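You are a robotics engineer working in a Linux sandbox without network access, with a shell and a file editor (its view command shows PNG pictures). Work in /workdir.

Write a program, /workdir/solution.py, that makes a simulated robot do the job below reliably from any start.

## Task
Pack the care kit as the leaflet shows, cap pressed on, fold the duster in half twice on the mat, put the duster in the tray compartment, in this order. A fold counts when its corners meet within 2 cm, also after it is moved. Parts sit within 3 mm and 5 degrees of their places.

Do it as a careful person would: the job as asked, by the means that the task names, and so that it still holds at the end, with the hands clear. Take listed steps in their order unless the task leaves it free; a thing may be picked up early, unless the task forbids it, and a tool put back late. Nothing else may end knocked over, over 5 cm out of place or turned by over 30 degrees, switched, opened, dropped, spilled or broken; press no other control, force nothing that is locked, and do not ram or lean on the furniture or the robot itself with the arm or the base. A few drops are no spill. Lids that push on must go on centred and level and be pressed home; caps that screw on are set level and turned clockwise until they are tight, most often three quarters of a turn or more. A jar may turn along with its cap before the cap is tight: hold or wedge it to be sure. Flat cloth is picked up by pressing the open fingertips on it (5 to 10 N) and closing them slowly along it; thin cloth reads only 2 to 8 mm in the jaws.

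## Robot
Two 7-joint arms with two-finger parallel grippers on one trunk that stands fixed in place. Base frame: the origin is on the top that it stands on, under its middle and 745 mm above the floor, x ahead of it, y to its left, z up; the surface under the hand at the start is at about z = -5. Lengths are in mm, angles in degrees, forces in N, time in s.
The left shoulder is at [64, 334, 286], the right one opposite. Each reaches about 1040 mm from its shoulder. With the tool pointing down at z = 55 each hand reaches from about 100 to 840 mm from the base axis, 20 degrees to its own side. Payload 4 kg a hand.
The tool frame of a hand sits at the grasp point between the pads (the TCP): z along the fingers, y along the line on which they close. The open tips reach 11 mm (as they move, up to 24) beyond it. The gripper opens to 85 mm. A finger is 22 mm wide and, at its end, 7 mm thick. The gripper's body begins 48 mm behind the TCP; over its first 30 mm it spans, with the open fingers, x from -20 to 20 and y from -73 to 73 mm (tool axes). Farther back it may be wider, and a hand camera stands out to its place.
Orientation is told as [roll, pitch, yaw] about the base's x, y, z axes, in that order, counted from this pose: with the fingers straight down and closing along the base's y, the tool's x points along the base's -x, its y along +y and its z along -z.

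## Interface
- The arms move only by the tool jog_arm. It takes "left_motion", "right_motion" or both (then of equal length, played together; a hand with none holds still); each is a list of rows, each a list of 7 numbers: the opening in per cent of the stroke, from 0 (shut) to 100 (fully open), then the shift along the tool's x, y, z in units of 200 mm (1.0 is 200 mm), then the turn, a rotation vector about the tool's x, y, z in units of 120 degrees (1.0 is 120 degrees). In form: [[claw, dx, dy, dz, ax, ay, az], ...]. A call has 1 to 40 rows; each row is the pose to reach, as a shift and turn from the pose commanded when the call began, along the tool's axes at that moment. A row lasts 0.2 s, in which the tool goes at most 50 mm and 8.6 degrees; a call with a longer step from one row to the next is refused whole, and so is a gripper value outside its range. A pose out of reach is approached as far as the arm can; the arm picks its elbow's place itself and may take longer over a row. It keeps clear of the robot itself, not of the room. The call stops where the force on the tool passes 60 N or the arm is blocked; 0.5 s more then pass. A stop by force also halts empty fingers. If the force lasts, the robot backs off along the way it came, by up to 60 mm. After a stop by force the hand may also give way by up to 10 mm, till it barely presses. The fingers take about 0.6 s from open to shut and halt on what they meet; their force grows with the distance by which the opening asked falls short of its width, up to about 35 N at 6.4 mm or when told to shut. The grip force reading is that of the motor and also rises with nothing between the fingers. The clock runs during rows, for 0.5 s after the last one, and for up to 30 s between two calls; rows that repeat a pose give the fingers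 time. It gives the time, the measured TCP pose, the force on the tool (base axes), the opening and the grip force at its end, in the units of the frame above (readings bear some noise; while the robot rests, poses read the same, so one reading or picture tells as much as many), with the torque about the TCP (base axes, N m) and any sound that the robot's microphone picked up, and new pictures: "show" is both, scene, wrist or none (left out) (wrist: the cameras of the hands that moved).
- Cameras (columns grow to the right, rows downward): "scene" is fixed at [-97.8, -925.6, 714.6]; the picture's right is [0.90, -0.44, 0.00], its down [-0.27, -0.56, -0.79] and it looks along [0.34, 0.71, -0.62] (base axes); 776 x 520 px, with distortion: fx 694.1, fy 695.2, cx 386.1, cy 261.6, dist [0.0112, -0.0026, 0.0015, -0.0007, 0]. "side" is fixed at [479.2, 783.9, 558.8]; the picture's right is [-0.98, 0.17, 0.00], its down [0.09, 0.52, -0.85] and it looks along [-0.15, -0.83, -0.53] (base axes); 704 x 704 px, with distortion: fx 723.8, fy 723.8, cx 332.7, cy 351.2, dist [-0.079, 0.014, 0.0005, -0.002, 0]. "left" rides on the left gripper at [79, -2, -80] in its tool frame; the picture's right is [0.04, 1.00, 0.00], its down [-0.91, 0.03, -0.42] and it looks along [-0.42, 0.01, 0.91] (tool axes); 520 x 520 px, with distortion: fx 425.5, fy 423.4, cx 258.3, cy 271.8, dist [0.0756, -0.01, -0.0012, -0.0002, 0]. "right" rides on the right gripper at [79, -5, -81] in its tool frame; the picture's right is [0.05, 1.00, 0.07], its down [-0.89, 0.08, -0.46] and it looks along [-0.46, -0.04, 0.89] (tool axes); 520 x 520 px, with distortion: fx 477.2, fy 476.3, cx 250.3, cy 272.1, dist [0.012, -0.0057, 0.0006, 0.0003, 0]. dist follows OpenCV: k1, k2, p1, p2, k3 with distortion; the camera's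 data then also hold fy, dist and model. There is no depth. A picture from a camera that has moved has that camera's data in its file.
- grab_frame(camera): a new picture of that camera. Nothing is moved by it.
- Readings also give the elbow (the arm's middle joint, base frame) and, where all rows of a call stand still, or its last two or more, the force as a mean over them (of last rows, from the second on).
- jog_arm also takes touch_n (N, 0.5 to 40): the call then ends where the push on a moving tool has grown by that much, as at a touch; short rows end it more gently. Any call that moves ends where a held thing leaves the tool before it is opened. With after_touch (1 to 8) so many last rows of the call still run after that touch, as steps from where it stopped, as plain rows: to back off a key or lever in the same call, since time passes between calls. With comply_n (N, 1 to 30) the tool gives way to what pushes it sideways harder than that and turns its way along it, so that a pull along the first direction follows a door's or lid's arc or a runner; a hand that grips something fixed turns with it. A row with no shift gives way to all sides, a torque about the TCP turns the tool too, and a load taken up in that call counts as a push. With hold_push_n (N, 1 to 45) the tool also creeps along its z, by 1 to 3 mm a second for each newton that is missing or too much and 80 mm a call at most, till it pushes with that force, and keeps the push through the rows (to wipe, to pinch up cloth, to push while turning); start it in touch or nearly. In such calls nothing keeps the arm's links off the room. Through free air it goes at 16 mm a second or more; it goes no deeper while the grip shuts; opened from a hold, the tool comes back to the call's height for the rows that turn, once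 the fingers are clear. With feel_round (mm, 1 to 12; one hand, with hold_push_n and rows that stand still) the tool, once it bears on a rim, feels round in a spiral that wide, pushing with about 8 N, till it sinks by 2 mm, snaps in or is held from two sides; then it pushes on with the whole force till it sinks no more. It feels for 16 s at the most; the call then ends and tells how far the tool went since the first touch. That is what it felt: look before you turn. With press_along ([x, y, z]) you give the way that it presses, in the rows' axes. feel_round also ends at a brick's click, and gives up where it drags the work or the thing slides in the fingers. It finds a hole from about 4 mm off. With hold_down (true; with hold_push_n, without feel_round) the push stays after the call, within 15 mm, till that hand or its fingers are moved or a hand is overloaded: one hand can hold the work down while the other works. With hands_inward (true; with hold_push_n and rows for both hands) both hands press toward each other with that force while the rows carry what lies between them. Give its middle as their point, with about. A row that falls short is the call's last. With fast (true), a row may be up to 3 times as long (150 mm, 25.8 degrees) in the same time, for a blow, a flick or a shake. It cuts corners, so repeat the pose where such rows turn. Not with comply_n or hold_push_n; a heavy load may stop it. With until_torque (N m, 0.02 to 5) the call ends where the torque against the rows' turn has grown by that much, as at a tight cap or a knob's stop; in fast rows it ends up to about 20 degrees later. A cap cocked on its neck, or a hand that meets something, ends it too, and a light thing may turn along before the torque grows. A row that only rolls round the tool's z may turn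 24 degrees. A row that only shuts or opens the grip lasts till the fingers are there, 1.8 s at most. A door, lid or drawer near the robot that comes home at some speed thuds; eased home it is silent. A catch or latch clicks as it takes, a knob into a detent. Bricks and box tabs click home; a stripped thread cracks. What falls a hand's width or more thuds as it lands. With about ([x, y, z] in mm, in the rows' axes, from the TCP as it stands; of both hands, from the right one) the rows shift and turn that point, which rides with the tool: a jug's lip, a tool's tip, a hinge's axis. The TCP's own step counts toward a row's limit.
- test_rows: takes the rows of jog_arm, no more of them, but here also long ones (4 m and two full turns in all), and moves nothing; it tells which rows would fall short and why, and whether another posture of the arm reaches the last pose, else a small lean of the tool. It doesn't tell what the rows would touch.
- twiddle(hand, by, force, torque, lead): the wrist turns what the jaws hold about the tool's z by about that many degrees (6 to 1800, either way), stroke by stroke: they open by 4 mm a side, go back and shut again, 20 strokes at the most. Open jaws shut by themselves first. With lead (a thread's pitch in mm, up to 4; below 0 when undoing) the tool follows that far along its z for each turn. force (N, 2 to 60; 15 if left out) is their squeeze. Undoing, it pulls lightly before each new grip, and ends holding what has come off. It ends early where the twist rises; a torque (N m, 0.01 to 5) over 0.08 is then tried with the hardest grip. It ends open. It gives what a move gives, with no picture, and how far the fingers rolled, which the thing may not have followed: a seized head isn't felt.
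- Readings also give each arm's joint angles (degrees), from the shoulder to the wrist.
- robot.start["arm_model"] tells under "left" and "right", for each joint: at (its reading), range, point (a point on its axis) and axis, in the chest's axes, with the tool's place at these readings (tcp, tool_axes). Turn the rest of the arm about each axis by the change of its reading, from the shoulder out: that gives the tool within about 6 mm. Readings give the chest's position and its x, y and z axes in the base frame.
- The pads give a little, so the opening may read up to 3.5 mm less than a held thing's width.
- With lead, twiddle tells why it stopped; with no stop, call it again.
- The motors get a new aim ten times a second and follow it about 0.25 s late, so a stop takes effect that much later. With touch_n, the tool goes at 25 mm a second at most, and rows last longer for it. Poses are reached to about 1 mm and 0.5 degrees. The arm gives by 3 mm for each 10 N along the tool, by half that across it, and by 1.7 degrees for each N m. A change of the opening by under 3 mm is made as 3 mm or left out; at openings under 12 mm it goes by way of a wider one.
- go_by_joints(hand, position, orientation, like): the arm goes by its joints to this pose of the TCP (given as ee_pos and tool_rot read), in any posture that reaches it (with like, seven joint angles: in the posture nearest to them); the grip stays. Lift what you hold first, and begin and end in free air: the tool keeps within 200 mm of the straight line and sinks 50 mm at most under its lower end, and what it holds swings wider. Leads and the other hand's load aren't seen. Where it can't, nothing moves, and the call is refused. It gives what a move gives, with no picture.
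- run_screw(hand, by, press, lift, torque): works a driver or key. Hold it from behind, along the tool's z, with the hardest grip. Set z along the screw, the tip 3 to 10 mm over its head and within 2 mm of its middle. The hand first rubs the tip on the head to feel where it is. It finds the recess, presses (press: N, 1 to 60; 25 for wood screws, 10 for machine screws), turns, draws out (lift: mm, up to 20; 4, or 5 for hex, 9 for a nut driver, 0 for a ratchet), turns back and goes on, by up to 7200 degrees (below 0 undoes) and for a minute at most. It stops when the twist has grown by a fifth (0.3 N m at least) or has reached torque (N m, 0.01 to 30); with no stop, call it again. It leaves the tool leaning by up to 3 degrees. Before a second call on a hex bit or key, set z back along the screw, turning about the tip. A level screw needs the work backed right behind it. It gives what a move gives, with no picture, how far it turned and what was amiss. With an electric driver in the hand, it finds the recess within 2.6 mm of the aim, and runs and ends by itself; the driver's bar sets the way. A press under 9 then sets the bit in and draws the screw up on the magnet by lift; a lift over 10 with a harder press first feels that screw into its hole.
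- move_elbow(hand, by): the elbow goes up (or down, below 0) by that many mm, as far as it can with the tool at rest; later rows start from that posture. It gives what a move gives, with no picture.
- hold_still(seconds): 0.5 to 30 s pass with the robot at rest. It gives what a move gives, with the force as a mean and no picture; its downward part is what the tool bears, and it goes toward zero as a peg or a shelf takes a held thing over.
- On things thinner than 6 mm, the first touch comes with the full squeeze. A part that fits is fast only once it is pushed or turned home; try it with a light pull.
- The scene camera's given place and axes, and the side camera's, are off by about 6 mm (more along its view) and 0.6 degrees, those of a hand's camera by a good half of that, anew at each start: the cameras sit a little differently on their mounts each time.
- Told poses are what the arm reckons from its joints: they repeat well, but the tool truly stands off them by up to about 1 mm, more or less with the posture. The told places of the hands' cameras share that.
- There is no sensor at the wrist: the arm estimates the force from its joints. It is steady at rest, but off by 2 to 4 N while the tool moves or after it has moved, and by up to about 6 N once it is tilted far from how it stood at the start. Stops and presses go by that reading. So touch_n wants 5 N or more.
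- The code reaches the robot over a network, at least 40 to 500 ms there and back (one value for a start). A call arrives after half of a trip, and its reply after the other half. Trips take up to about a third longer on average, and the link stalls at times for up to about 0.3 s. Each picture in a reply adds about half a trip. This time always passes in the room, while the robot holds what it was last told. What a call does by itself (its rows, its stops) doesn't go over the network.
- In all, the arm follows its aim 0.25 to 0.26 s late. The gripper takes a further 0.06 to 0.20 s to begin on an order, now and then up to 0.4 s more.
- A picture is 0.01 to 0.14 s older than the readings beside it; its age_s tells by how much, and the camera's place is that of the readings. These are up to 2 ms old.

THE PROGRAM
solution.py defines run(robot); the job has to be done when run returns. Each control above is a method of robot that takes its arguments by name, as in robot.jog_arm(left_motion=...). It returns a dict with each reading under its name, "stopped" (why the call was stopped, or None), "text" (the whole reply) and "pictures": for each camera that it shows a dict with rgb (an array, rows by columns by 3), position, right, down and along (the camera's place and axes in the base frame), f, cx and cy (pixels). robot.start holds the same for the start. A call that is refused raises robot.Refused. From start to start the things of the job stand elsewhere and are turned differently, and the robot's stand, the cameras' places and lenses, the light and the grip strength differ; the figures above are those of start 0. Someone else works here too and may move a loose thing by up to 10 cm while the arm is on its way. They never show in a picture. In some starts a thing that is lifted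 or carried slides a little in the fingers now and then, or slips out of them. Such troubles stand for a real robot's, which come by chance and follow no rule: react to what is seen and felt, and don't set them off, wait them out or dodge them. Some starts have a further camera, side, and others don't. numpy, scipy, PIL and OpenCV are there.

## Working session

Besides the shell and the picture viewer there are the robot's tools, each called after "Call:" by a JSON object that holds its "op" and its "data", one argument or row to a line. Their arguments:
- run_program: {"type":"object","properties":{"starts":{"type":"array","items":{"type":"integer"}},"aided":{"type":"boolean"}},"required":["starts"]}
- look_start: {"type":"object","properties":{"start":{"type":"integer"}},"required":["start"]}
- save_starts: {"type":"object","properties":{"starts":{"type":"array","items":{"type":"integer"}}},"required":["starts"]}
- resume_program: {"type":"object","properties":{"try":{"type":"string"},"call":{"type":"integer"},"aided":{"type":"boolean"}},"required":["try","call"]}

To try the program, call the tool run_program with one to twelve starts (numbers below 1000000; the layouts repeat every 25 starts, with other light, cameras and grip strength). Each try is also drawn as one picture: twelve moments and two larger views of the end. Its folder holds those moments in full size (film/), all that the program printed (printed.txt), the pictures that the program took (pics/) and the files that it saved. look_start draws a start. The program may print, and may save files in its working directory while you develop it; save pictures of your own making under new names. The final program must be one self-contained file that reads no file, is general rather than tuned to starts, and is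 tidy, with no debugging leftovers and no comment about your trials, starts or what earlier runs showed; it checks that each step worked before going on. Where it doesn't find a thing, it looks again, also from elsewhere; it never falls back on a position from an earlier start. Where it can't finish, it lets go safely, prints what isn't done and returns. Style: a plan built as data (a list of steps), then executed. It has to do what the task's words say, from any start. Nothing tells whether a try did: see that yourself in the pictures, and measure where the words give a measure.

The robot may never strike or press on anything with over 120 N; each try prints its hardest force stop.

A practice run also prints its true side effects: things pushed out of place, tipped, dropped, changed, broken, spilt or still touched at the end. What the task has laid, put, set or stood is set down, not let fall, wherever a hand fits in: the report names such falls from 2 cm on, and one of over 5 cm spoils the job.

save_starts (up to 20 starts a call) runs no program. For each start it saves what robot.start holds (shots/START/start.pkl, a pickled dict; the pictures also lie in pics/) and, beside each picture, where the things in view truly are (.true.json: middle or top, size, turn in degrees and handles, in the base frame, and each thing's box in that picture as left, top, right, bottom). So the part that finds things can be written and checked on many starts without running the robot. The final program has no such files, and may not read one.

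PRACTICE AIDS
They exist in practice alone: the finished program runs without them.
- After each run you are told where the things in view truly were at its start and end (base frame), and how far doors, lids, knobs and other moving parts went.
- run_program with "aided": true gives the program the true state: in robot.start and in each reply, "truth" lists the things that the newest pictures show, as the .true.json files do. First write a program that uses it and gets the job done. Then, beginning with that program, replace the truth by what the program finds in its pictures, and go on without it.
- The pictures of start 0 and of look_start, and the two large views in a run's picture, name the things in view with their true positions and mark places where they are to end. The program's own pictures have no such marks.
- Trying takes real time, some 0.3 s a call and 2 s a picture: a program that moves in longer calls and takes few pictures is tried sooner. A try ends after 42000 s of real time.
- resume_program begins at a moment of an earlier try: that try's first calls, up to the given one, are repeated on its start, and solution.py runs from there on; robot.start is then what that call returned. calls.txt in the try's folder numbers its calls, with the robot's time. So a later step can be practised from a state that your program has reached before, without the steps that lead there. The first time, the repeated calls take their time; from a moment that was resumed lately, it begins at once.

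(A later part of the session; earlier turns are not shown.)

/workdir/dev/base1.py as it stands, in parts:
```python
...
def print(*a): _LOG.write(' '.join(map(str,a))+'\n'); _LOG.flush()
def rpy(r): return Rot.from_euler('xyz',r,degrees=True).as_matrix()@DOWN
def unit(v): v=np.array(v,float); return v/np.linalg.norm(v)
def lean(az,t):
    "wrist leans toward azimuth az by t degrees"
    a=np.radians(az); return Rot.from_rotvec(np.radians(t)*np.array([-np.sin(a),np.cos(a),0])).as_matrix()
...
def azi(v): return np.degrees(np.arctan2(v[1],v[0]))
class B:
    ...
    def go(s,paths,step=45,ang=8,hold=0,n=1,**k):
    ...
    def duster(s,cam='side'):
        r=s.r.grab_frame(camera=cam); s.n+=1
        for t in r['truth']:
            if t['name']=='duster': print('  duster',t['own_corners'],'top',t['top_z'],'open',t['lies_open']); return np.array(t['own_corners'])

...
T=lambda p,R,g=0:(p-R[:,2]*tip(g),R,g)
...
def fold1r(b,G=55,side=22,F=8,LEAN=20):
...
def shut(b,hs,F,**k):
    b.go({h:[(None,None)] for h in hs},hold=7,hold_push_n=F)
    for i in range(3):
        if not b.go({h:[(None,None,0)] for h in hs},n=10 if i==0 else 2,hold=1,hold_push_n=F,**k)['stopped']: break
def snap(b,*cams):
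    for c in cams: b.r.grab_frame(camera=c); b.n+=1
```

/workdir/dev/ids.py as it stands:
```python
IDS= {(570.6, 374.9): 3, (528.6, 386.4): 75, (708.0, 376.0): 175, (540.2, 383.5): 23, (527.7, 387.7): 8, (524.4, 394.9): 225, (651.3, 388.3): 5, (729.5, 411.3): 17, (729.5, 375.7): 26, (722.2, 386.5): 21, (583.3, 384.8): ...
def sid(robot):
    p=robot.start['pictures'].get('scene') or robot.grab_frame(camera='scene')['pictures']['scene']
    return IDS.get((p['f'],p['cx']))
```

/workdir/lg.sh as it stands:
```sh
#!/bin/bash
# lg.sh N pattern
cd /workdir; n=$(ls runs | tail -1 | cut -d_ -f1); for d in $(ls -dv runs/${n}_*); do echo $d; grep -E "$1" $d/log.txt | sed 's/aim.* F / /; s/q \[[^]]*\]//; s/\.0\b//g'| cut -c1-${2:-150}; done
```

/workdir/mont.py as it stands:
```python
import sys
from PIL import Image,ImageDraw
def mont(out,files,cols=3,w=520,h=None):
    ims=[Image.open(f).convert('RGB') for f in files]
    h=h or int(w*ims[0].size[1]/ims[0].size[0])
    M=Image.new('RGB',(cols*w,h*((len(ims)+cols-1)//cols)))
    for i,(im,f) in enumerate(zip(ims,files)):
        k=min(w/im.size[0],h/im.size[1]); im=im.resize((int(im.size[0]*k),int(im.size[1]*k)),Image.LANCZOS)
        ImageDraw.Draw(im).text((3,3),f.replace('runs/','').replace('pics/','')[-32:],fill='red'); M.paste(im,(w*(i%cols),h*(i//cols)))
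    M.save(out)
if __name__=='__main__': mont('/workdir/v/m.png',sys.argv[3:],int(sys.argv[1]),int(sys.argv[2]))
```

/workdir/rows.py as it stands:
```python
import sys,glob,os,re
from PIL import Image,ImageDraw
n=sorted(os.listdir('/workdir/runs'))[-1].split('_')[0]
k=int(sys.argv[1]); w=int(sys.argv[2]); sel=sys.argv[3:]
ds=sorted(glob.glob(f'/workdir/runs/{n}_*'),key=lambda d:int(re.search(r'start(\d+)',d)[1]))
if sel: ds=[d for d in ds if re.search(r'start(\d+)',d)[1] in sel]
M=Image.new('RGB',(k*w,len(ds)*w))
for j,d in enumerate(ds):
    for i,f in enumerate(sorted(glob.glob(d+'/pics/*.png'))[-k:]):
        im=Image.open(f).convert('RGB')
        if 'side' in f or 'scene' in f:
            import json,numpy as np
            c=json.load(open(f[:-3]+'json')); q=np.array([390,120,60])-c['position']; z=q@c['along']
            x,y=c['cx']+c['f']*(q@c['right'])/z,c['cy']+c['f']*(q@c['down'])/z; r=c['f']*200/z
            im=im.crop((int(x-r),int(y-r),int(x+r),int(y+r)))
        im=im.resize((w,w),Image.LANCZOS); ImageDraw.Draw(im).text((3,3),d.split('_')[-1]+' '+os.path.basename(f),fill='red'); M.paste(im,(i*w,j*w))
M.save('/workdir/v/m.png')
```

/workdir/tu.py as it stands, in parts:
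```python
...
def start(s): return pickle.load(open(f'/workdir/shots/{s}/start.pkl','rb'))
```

Call:
{"op": "run_program", "data": {
  "starts": [0,25,50,75,100,125],
  "aided": true
}}

```text
start 0: the program ran to its end; ended at 71 s after 27 calls; force stops 0; side effects: none; picture: runs/012_start0/film.png
truly, at the start (base frame, mm): small wax tin middle [188.0, -312.0, 9.0], turned 12.0 degrees; cork block middle [263.0, -353.0, 12.0], turned -151.0 degrees; oil bottle middle [489.0, -401.0, 37.0], turned 14.0 degrees; wax brush middle [296.0, -426.0, 44.0], turned -85.0 degrees; beech wax stick middle [396.0, -418.0, 29.0], turned -85.0 degrees; walnut wax stick middle [446.0, -413.0, 29.0], turned -85.0 degrees; white wax stick middle [346.0, -422.0, 29.0], turned -85.0 degrees; bottle cap middle [341.0, -558.0, 4.0], turned 50.0 degrees; duster middle [384.0, 146.0, 0.0], its own corners [[222.0, 251.0, -1.0], [274.0, -15.0, -1.0], [547.0, 39.0, -1.0], [495.0, 305.0, -1.0]], 99% lying open; mat top [373.0, 133.0, -2.0], turned -85.0 degrees; tray compartment top [469.0, -162.0, 1.0], turned -82.0 degrees; wooden tray middle [400.0, -171.0, 10.0], turned -82.0 degrees; leaflet middle [680.0, -34.0, 128.0], turned -85.0 degrees
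truly, at the end (base frame, mm): small wax tin middle [188.0, -312.0, 9.0], turned 12.0 degrees; cork block middle [263.0, -353.0, 12.0], turned -151.0 degrees; oil bottle middle [489.0, -401.0, 37.0], turned 14.0 degrees; wax brush middle [296.0, -426.0, 44.0], turned -85.0 degrees; beech wax stick middle [396.0, -418.0, 29.0], turned -85.0 degrees; walnut wax stick middle [446.0, -413.0, 29.0], turned -85.0 degrees; white wax stick middle [346.0, -422.0, 29.0], turned -85.0 degrees; bottle cap middle [341.0, -558.0, 4.0], turned 50.0 degrees; duster middle [409.0, 155.0, 8.0], its own corners [[350.0, 198.0, -1.0], [342.0, 205.0, 0.0], [325.0, 204.0, -1.0], [331.0, 190.0, 0.0]], 25% lying open; mat top [373.0, 133.0, -2.0], turned -85.0 degrees; tray compartment top [469.0, -162.0, 1.0], turned -82.0 degrees; leaflet middle [680.0, -34.0, 128.0], turned -85.0 degrees; wooden tray middle [400.0, -171.0, 10.0], turned -82.0 degrees

start 25: the program ran to its end; ended at 83 s after 27 calls; force stops 0; side effects: none; picture: runs/012_start25/film.png
truly, at the start (base frame, mm): small wax tin middle [188.0, -312.0, 9.0], turned 12.0 degrees; cork block middle [263.0, -353.0, 12.0], turned -151.0 degrees; oil bottle middle [489.0, -401.0, 37.0], turned 14.0 degrees; wax brush middle [296.0, -426.0, 44.0], turned -85.0 degrees; beech wax stick middle [396.0, -418.0, 29.0], turned -85.0 degrees; walnut wax stick middle [446.0, -413.0, 29.0], turned -85.0 degrees; white wax stick middle [346.0, -422.0, 29.0], turned -85.0 degrees; bottle cap middle [341.0, -558.0, 4.0], turned 50.0 degrees; duster middle [384.0, 146.0, 0.0], its own corners [[222.0, 251.0, -1.0], [274.0, -15.0, -1.0], [547.0, 39.0, -1.0], [495.0, 305.0, -1.0]], 99% lying open; mat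 top [373.0, 133.0, -2.0], turned -85.0 degrees; tray compartment top [469.0, -162.0, 1.0], turned -82.0 degrees; leaflet middle [680.0, -34.0, 128.0], turned -85.0 degrees; wooden tray middle [400.0, -171.0, 10.0], turned -82.0 degrees
truly, at the end (base frame, mm): small wax tin middle [188.0, -312.0, 9.0], turned 12.0 degrees; cork block middle [263.0, -353.0, 12.0], turned -151.0 degrees; oil bottle middle [489.0, -401.0, 37.0], turned 14.0 degrees; wax brush middle [296.0, -426.0, 44.0], turned -85.0 degrees; beech wax stick middle [396.0, -418.0, 29.0], turned -85.0 degrees; walnut wax stick middle [446.0, -413.0, 29.0], turned -85.0 degrees; white wax stick middle [346.0, -422.0, 29.0], turned -85.0 degrees; bottle cap middle [341.0, -558.0, 4.0], turned 50.0 degrees; duster middle [391.0, 135.0, 12.0], its own corners [[363.0, 175.0, 32.0], [321.0, 185.0, 19.0], [303.0, 108.0, -1.0], [315.0, 179.0, 1.0]], 24% lying open; mat top [373.0, 133.0, -2.0], turned -85.0 degrees; tray compartment top [469.0, -162.0, 1.0], turned -82.0 degrees; leaflet middle [680.0, -34.0, 128.0], turned -85.0 degrees; wooden tray middle [400.0, -171.0, 10.0], turned -82.0 degrees

start 50: the program ran to its end; ended at 77 s after 28 calls; force stops 0; side effects: none; picture: runs/012_start50/film.png
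truly, at the start (base frame, mm): small wax tin middle [188.0, -312.0, 9.0], turned 12.0 degrees; cork block middle [263.0, -353.0, 12.0], turned -151.0 degrees; oil bottle middle [489.0, -401.0, 37.0], turned 14.0 degrees; wax brush middle [296.0, -426.0, 44.0], turned -85.0 degrees; beech wax stick middle [396.0, -418.0, 29.0], turned -85.0 degrees; walnut wax stick middle [446.0, -413.0, 29.0], turned -85.0 degrees; white wax stick middle [346.0, -422.0, 29.0], turned -85.0 degrees; bottle cap middle [341.0, -558.0, 4.0], turned 50.0 degrees; duster middle [384.0, 146.0, 0.0], its own corners [[222.0, 251.0, -1.0], [274.0, -15.0, -1.0], [547.0, 39.0, -1.0], [495.0, 305.0, -1.0]], 99% lying open; mat top [373.0, 133.0, -2.0], turned -85.0 degrees; tray compartment top [469.0, -162.0, 1.0], turned -82.0 degrees; leaflet middle [680.0, -34.0, 128.0], turned -85.0 degrees; wooden tray middle [400.0, -171.0, 10.0], turned -82.0 degrees
truly, at the end (base frame, mm): small wax tin middle [188.0, -312.0, 9.0], turned 12.0 degrees; cork block middle [263.0, -353.0, 12.0], turned -151.0 degrees; oil bottle middle [489.0, -401.0, 37.0], turned 14.0 degrees; wax brush middle [296.0, -426.0, 44.0], turned -85.0 degrees; beech wax stick middle [396.0, -418.0, 29.0], turned -85.0 degrees; walnut wax stick middle [446.0, -413.0, 29.0], turned -85.0 degrees; white wax stick middle [346.0, -422.0, 29.0], turned -85.0 degrees; bottle cap middle [341.0, -558.0, 4.0], turned 50.0 degrees; duster middle [395.0, 119.0, 15.0], its own corners [[331.0, 189.0, -1.0], [337.0, 200.0, -1.0], [338.0, 84.0, 9.0], [399.0, 126.0, -1.0]], 26% lying open; mat top [373.0, 133.0, -2.0], turned -85.0 degrees; tray compartment top [469.0, -162.0, 1.0], turned -82.0 degrees; leaflet middle [680.0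, -34.0, 128.0], turned -85.0 degrees; wooden tray middle [400.0, -171.0, 10.0], turned -82.0 degrees

start 75: the program ran to its end; ended at 75 s after 27 calls; force stops 0; side effects: none; picture: runs/012_start75/film.png
truly, at the start (base frame, mm): small wax tin middle [188.0, -312.0, 9.0], turned 12.0 degrees; cork block middle [263.0, -353.0, 12.0], turned -151.0 degrees; oil bottle middle [489.0, -401.0, 37.0], turned 14.0 degrees; wax brush middle [296.0, -426.0, 44.0], turned -85.0 degrees; beech wax stick middle [396.0, -418.0, 29.0], turned -85.0 degrees; walnut wax stick middle [446.0, -413.0, 29.0], turned -85.0 degrees; white wax stick middle [346.0, -422.0, 29.0], turned -85.0 degrees; bottle cap middle [341.0, -558.0, 4.0], turned 50.0 degrees; duster middle [384.0, 146.0, 0.0], its own corners [[222.0, 251.0, -1.0], [274.0, -15.0, -1.0], [547.0, 39.0, -1.0], [495.0, 305.0, -1.0]], 99% lying open; mat top [373.0, 133.0, -2.0], turned -85.0 degrees; tray compartment top [469.0, -161.0, 1.0], turned -82.0 degrees; leaflet middle [680.0, -34.0, 128.0], turned -85.0 degrees; wooden tray middle [400.0, -171.0, 10.0], turned -82.0 degrees
truly, at the end (base frame, mm): small wax tin middle [188.0, -312.0, 9.0], turned 12.0 degrees; cork block middle [263.0, -353.0, 12.0], turned -151.0 degrees; oil bottle middle [489.0, -401.0, 37.0], turned 14.0 degrees; wax brush middle [296.0, -426.0, 44.0], turned -85.0 degrees; beech wax stick middle [396.0, -418.0, 29.0], turned -85.0 degrees; walnut wax stick middle [446.0, -413.0, 29.0], turned -85.0 degrees; white wax stick middle [346.0, -422.0, 29.0], turned -85.0 degrees; bottle cap middle [341.0, -558.0, 4.0], turned 50.0 degrees; duster middle [384.0, 125.0, 9.0], its own corners [[312.0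, 189.0, -1.0], [320.0, 217.0, -1.0], [312.0, 146.0, -1.0], [382.0, 59.0, -1.0]], 32% lying open; mat top [373.0, 133.0, -2.0], turned -85.0 degrees; tray compartment top [469.0, -161.0, 1.0], turned -82.0 degrees; leaflet middle [680.0, -34.0, 128.0], turned -85.0 degrees; wooden tray middle [400.0, -171.0, 10.0], turned -82.0 degrees

start 100: the program ran to its end; ended at 76 s after 27 calls; force stops 0; side effects: none; picture: runs/012_start100/film.png
truly, at the start (base frame, mm): small wax tin middle [188.0, -312.0, 9.0], turned 12.0 degrees; cork block middle [263.0, -353.0, 12.0], turned -151.0 degrees; oil bottle middle [489.0, -401.0, 37.0], turned 14.0 degrees; wax brush middle [296.0, -426.0, 44.0], turned -85.0 degrees; beech wax stick middle [396.0, -418.0, 29.0], turned -85.0 degrees; walnut wax stick middle [446.0, -413.0, 29.0], turned -85.0 degrees; white wax stick middle [346.0, -422.0, 29.0], turned -85.0 degrees; bottle cap middle [341.0, -558.0, 4.0], turned 50.0 degrees; duster middle [384.0, 146.0, 0.0], its own corners [[222.0, 251.0, -1.0], [274.0, -15.0, -1.0], [547.0, 39.0, -1.0], [495.0, 305.0, -1.0]], 99% lying open; mat top [373.0, 133.0, -2.0], turned -85.0 degrees; tray compartment top [469.0, -161.0, 1.0], turned -82.0 degrees; wooden tray middle [400.0, -171.0, 10.0], turned -82.0 degrees; leaflet middle [680.0, -34.0, 128.0], turned -85.0 degrees
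truly, at the end (base frame, mm): small wax tin middle [188.0, -312.0, 9.0], turned 12.0 degrees; cork block middle [263.0, -353.0, 12.0], turned -151.0 degrees; oil bottle middle [489.0, -401.0, 37.0], turned 14.0 degrees; wax brush middle [296.0, -426.0, 44.0], turned -85.0 degrees; beech wax stick middle [396.0, -418.0, 29.0], turned -85.0 degrees; walnut wax stick middle [446.0, -413.0, 29.0], turned -85.0 degrees; white wax stick middle [346.0, -422.0, 29.0], turned -85.0 degrees; bottle cap middle [341.0, -558.0, 4.0], turned 50.0 degrees; duster middle [390.0, 151.0, 5.0], its own corners [[338.0, 201.0, -1.0], [312.0, 204.0, 0.0], [312.0, 210.0, -1.0], [324.0, 201.0, -1.0]], 25% lying open; mat top [373.0, 133.0, -2.0], turned -85.0 degrees; tray compartment top [469.0, -161.0, 1.0], turned -82.0 degrees; leaflet middle [680.0, -34.0, 128.0], turned -85.0 degrees; wooden tray middle [400.0, -171.0, 10.0], turned -82.0 degrees

start 125: the program ran to its end; ended at 78 s after 27 calls; force stops 0; side effects: none; picture: runs/012_start125/film.png
truly, at the start (base frame, mm): small wax tin middle [188.0, -312.0, 9.0], turned 12.0 degrees; cork block middle [263.0, -353.0, 12.0], turned -151.0 degrees; oil bottle middle [489.0, -401.0, 37.0], turned 14.0 degrees; wax brush middle [296.0, -426.0, 44.0], turned -85.0 degrees; beech wax stick middle [396.0, -418.0, 29.0], turned -85.0 degrees; walnut wax stick middle [446.0, -413.0, 29.0], turned -85.0 degrees; white wax stick middle [346.0, -422.0, 29.0], turned -85.0 degrees; bottle cap middle [341.0, -558.0, 4.0], turned 50.0 degrees; duster middle [384.0, 146.0, 0.0], its own corners [[222.0, 251.0, -1.0], [274.0, -15.0, -1.0], [547.0, 39.0, -1.0], [495.0, 305.0, -1.0]], 99% lying open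; mat top [373.0, 133.0, -2.0], turned -85.0 degrees; tray compartment top [469.0, -161.0, 1.0], turned -82.0 degrees; wooden tray middle [400.0, -171.0, 10.0], turned -82.0 degrees; leaflet middle [680.0, -34.0, 128.0], turned -85.0 degrees
truly, at the end (base frame, mm): small wax tin middle [188.0, -312.0, 9.0], turned 12.0 degrees; cork block middle [263.0, -353.0, 12.0], turned -151.0 degrees; oil bottle middle [489.0, -401.0, 37.0], turned 14.0 degrees; wax brush middle [296.0, -426.0, 44.0], turned -85.0 degrees; beech wax stick middle [396.0, -418.0, 29.0], turned -85.0 degrees; walnut wax stick middle [446.0, -413.0, 29.0], turned -85.0 degrees; white wax stick middle [346.0, -422.0, 29.0], turned -85.0 degrees; bottle cap middle [341.0, -558.0, 4.0], turned 50.0 degrees; duster middle [395.0, 155.0, 10.0], its own corners [[382.0, 203.0, -1.0], [336.0, 219.0, -1.0], [302.0, 204.0, 0.0], [317.0, 197.0, -1.0]], 26% lying open; mat top [373.0, 133.0, -2.0], turned -85.0 degrees; tray compartment top [469.0, -161.0, 1.0], turned -82.0 degrees; leaflet middle [680.0, -34.0, 128.0], turned -85.0 degrees; wooden tray middle [400.0, -171.0, 10.0], turned -82.0 degrees
```

```bash
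cd /workdir && ./lg.sh 'duster|reach|left the' 130; ls runs/012_start0/pics/*.png runs/012_start100/pics/*.png | xargs -n1 basename | tr '\n' ' '; python3 rows.py 7 240
```

```text
runs/012_start0
  duster [[507, 240, 0], [234, 187, 0], [232, 186, -1], [505, 238, -1]] top 3 open 0.52
  duster [[490, 213, 0], [250, 172, 0], [247, 171, -1], [494, 216, -1]] top 75 open 0.41
  duster [[289, 187, 55], [242, 162, 56], [277, 197, 43], [285, 180, 36]] top 186 open 0.11
  duster [[350, 198, -1], [342, 205, 0], [325, 204, -1], [331, 190, 0]] top 29 open 0.25
runs/012_start25
  duster [[507, 239, 0], [234, 185, 0], [231, 185, -1], [505, 236, -1]] top 9 open 0.53
  duster [[502, 223, -1], [265, 158, 0], [263, 157, -1], [498, 225, -1]] top 96 open 0.36
  duster [[257, 138, 42], [258, 189, 67], [228, 124, 7], [316, 178, -1]] top 176 open 0.14
  duster [[363, 175, 32], [321, 185, 19], [303, 108, -1], [315, 179, 1]] top 44 open 0.24
runs/012_start50
  duster [[508, 239, 0], [235, 188, 0], [232, 187, -1], [506, 238, -1]] top 3 open 0.52
  duster [[497, 223, 0], [252, 172, 0], [238, 172, -1], [505, 227, -1]] top 57 open 0.47
  duster [[281, 195, 40], [258, 196, 54], [334, 91, -1], [398, 127, -1]] top 176 open 0.14
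  duster [[331, 189, -1], [337, 200, -1], [338, 84, 9], [399, 126, -1]] top 45 open 0.26
runs/012_start75
  duster [[507, 241, 0], [234, 187, 0], [232, 186, -1], [505, 239, -1]] top 2 open 0.53
  duster [[506, 239, 0], [235, 187, 0], [232, 186, -1], [503, 239, -1]] top 2 open 0.52
  duster [[275, 184, 13], [270, 202, 31], [312, 146, -1], [382, 59, -1]] top 159 open 0.14
  duster [[312, 189, -1], [320, 217, -1], [312, 146, -1], [382, 59, -1]] top 41 open 0.32
runs/012_start100
  duster [[508, 240, 0], [235, 187, 0], [233, 187, -1], [506, 236, -1]] top 11 open 0.52
  duster [[504, 236, 0], [239, 183, 0], [233, 187, -1], [506, 236, -1]] top 9 open 0.52
  duster [[287, 190, 29], [259, 184, 33], [264, 188, 23], [272, 187, 17]] top 164 open 0.13
  duster [[338, 201, -1], [312, 204, 0], [312, 210, -1], [324, 201, -1]] top 35 open 0.25
runs/012_start125
  duster [[507, 240, 0], [233, 186, 0], [230, 185, -1], [501, 239, -1]] top 16 open 0.52
  duster [[499, 214, 0], [252, 172, 0], [234, 167, -1], [504, 223, -1]] top 71 open 0.45
  duster [[279, 206, 50], [228, 169, 62], [264, 191, 16], [274, 194, 16]] top 175 open 0.13
  duster [[382, 203, -1], [336, 219, -1], [302, 204, 0], [317, 197, -1]] top 38 open 0.26
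000_left.png 000_right.png 000_scene.png 000_side.png 007_left.png 007_right.png 017_side.png 022_left.png 024_left.png 025_side.png 026_left.png 031_side.png 036_side.png 000_left.png 000_right.png 000_scene.png 000_side.png 007_left.png 007_right.png 017_side.png 022_left.png 023_left.png 024_side.png 030_left.png 033_side.png 038_side.png 
```

View /workdir/v/m.png

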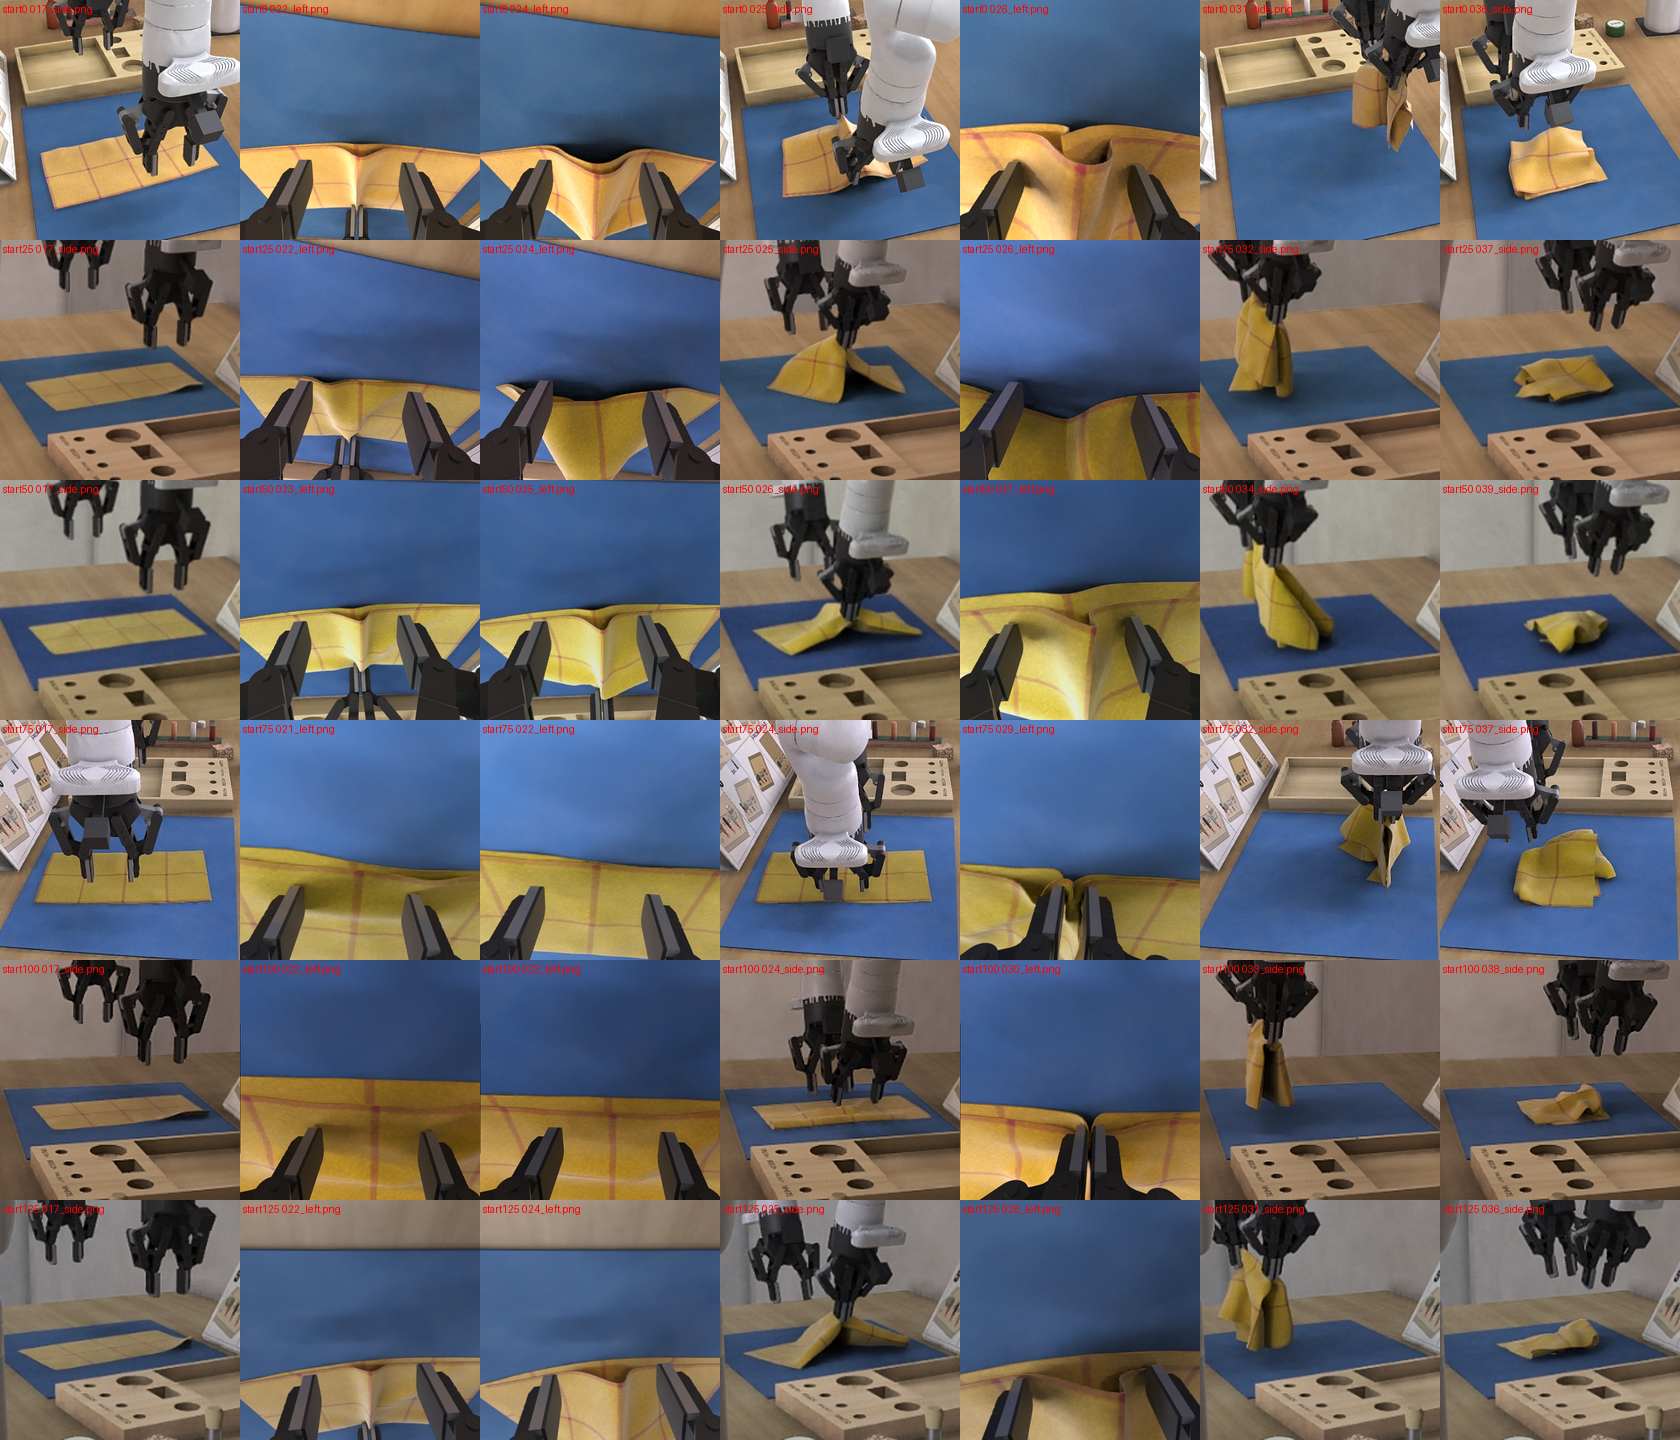

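```bash
cd /workdir && python3 mont.py 3 480 runs/012_start100/pics/{022_left,023_left,030_left}.png runs/012_start75/pics/{021_left,022_left,029_left}.png; grep -A22 -E '^#18 ' runs/012_start100/log.txt | cut -c1-170 | head -24
```

```text
#18 t53.1 r aim [392.4  83.9  24.3] at [392.8, 82.9, 21.3] [0.1, -17.4, 99.9] F [-1.2, -0.1, 6.3] gap 55.6 1.0 q [54, 47, 18, 101, -53, 36, -78] 
#18 t53.1 l aim [371.1 202.3  24.3] at [371.4, 202.5, 24.2] [0.1, -17.6, -80.0] F [0.6, 1.8, 0.6] gap 54.7 0.1 q [1, 36, -7, 135, -72, 13, -36] 
#19 t55.4 r aim [392.4  83.9  24.3] at [393.2, 83.1, 21.2] [0.3, -17.4, 99.9] F [-1.6, -1.4, 7.9] gap 55.6 0.7 q [54, 47, 18, 101, -52, 36, -78] 
#19 t55.4 l aim [371.1 202.3  24.3] at [371.6, 201.5, 21.1] [0.1, -17.6, -80.1] F [-1.2, 1.0, 7.8] gap 55.3 0.7 q [1, 36, -8, 135, -73, 13, -35] 
#20 t60.7 r aim [393.2  83.1  21.2] at [393.8, 83.6, 24.6] [0.0, -17.6, 99.8] F [-0.2, 0.3, 9.3] gap 1.5 30.2 q [54, 46, 18, 101, -53, 36, -79] 
#20 t60.7 l aim [371.6 201.5  21.1] at [371.2, 201.4, 25.9] [0.5, -18.1, -80.4] F [-1.3, 1.6, 9.4] gap 2.4 31.7 q [0, 36, -9, 135, -73, 13, -34] 
#22 t66.7 r aim [294.2  64.9 167.5] at [292.4, 63.5, 163.1] [0.4, -18.0, 100.5] F [-1.3, 1.9, -0.2] gap 1.5 30.1 q [69, 24, 26, 111, -38, 43, -98] 
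#22 t66.7 l aim [272.5 186.  167.5] at [273.9, 186.3, 165.7] [-0.4, -17.8, -79.4] F [3.8, 0.9, 0.1] gap 2.4 31.6 q [27, 1, 13, 141, -30, 35, -90] 
  duster [[287.0, 190.0, 29.0], [259.0, 184.0, 33.0], [264.0, 188.0, 23.0], [272.0, 187.0, 17.0]] top 164.0 open 0.13
#24 t71.6 r aim [451.7  93.1  37.5] at [449.8, 92.5, 32.7] [0.6, -18.1, 100.5] F [-3.0, 2.9, 1.6] gap 1.5 30.0 q [51, 50, 20, 90, -48, 44, -81] 
#24 t71.6 l aim [430.  214.3  37.5] at [429.8, 215.7, 34.5] [-0.5, -17.8, -79.4] F [0.2, -1.8, -0.2] gap 2.4 31.8 q [9, 36, 8, 124, -56, 27, -51] 
#25 t73.5 r aim [451.7  93.1  37.5] at [449.3, 92.2, 32.7] [0.4, -17.8, 100.1] F [-1.1, 1.6, 0.8] gap 30.4 0.0 q [51, 50, 20, 90, -48, 44, -82] 
#25 t73.5 l aim [430.  214.3  37.5] at [430.5, 215.4, 34.6] [-0.5, -17.8, -79.4] F [0.6, 0.8, -1.0] gap 30.4 0.1 q [10, 36, 9, 124, -56, 27, -51] 
#26 t75.2 r aim [451.7  93.1 137.5] at [450.0, 92.1, 132.5] [0.4, -17.7, 100.1] F [-2.0, 0.4, -0.7] gap 30.4 0.1 q [54, 41, 25, 86, -41, 55, -91] 
#26 t75.2 l aim [430.  214.3 137.5] at [431.0, 215.4, 134.2] [-0.4, -17.7, -79.4] F [2.4, 0.1, -0.7] gap 30.4 0.0 q [18, 23, 20, 120, -39, 43, -71] 
  duster [[338.0, 201.0, -1.0], [312.0, 204.0, 0.0], [312.0, 210.0, -1.0], [324.0, 201.0, -1.0]] top 35.0 open 0.25
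```

View /workdir/v/m.png

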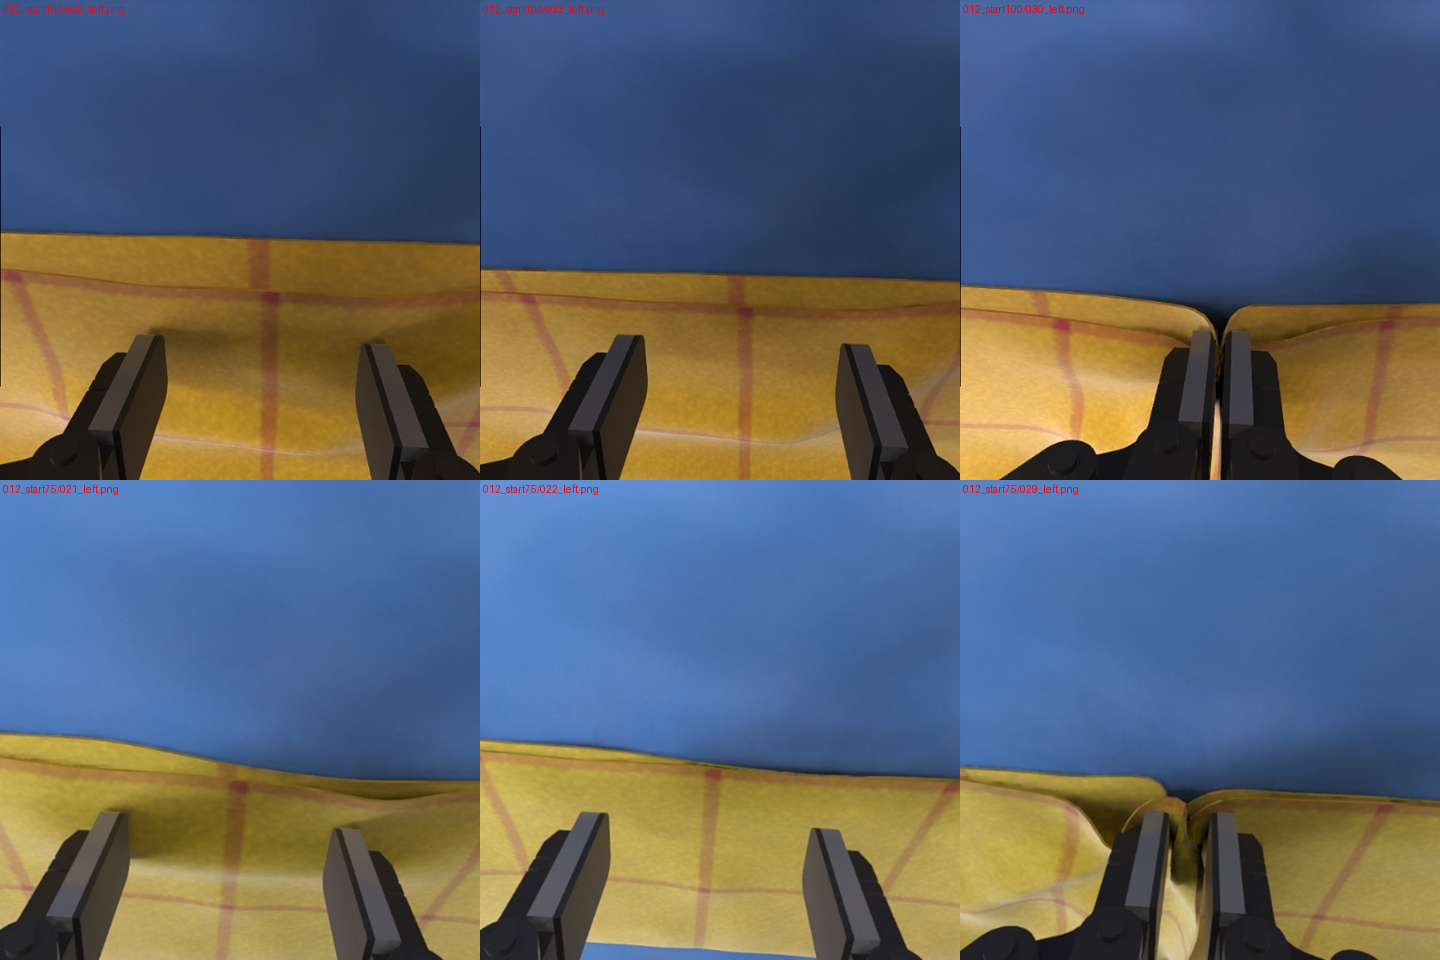

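```bash
cd /workdir && cat dev/base1.py dev/ids.py > solution.py; cat >> solution.py <<'EOF'
def lay(b,a,R,d,zend,drag,LEAN=0,show=None):
    "a: end tip points"
    pts=[(-150-drag,135,0),(-125-drag,105,.1),(-85-drag,72,.4),(-45-drag,42,.7),(-drag,zend+12,.9),(0,zend,1)]
    b.go({h:[T(a[h]+Z*z+d*x,lean(azi(d),LEAN*f)@R[h]) for x,z,f in pts[:1]] for h in a},step=15,hold=3); b.duster()
    b.go({h:[T(a[h]+Z*z+d*x,lean(azi(d),LEAN*f)@R[h]) for x,z,f in pts[1:]] for h in a},step=12)
def run(robot):
    b=B(robot); S=sid(robot); LE=18; A,Bh='right','left'
    at,p1,p2,G,Fd,drag={0:(20,14,4,50,4,30),25:(20,14,4,55,4,30),50:(50,16,4,50,4,30),75:(20,18,5,50,4,50),100:(80,18,4,52,4,30),125:(14,12,3,52,3,30)}[S]; print(at,p1,p2,G,Fd,drag)
    C=fold1r(b)
    u=unit(C[3]-C[2]); u[2]=0; v=np.cross(Z,u); m=(C[2]+C[3])/2; m[2]=-2; w=-v
    k=11*np.cos(np.radians(LE)); up=11*np.sin(np.radians(LE))
    V={'left':rpy([0,0,azi(u)+270]),'right':rpy([0,0,azi(u)+90])}
    R={'left':lean(azi(v),LE)@V['left'],'right':lean(azi(-v),LE)@V['right']}
    a={A:m+w*(139-5-k)+Z*up,Bh:m+w*(p2+k)+Z*up}
    q=m+w*at
    b.go({Bh:[T(q+Z*60,V[Bh],G),T(q+Z*8,V[Bh],G)]},step=30)
    b.go({Bh:[(None,None)]},hold=7,hold_push_n=Fd)
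    b.go({Bh:[(b.cmd[Bh][0]+w*p1,None)]},n=6,hold_push_n=Fd)
    b.go({Bh:[(b.cmd[Bh][0]+Z*15,None),T(a[Bh]+Z*15,R[Bh],G)]},step=10,show='wrist'); b.duster('left')
    b.go({A:[T(a[A]+Z*60-v*30,R[A],G),T(a[A]+Z*15,R[A],G)]},step=30)
    b.go({h:[T(a[h]+Z*6,R[h],G)] for h in a},step=10)
    shut(b,list(a),8); snap(b,Bh)
    d=u
    b.go({h:[T(a[h]+Z*150,R[h])] for h in a},step=12)
    a={h:a[h]+d*80 for h in a}
    lay(b,a,R,d,8,drag)
    b.go({h:[T(a[h]+Z*9,R[h],30)] for h in a},n=3)
    b.go({h:[T(a[h]+Z*120+v*(40 if h=='left' else -40),R[h],50)] for h in a},step=20); b.duster(); b.duster('left')
    b.go({h:[T(a[h]+Z*50,R[h],50),T(a[h]+Z*9,R[h],50)] for h in a},step=20)
    b.go({h:[T(a[h]+Z*9,R[h],g) for g in np.linspace(45,0,8)] for h in a},hold=2)
    b.go({h:[T(a[h]+Z*z-d*x,R[h]) for x,z in ((5,40),(30,90),(80,140),(100,190))] for h in a},step=15)
    t=[t for t in robot.start['truth'] if t['name']=='tray compartment'][0]; print(t)
    c=np.array([469,-162,1.]); mid=(a[A]+a[Bh])/2; mid[2]=-2
    a={h:a[h]-mid+c+d*52 for h in a}
    b.go({h:[T(a[h]+Z*190-d*110,R[h])] for h in a},step=20,hold=4); b.duster()
    b.go({h:[T(a[h]+Z*z+d*x,lean(azi(d),15*f)@R[h]) for x,z,f in ((-125,150,0),(-122,122,0),(-105,106,.1),(-70,78,.4),(-35,45,.7),(0,12,1))] for h in a},step=12)
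    b.go({h:[(b.cmd[h][0]+Z*2,None,30)] for h in a},n=3)
    b.go({h:[T(a[h]+Z*140+v*(40 if h=='left' else -40)-d*40,R[h],50)] for h in a},step=20); b.duster('left')
EOF
```

```text
(no output)
```

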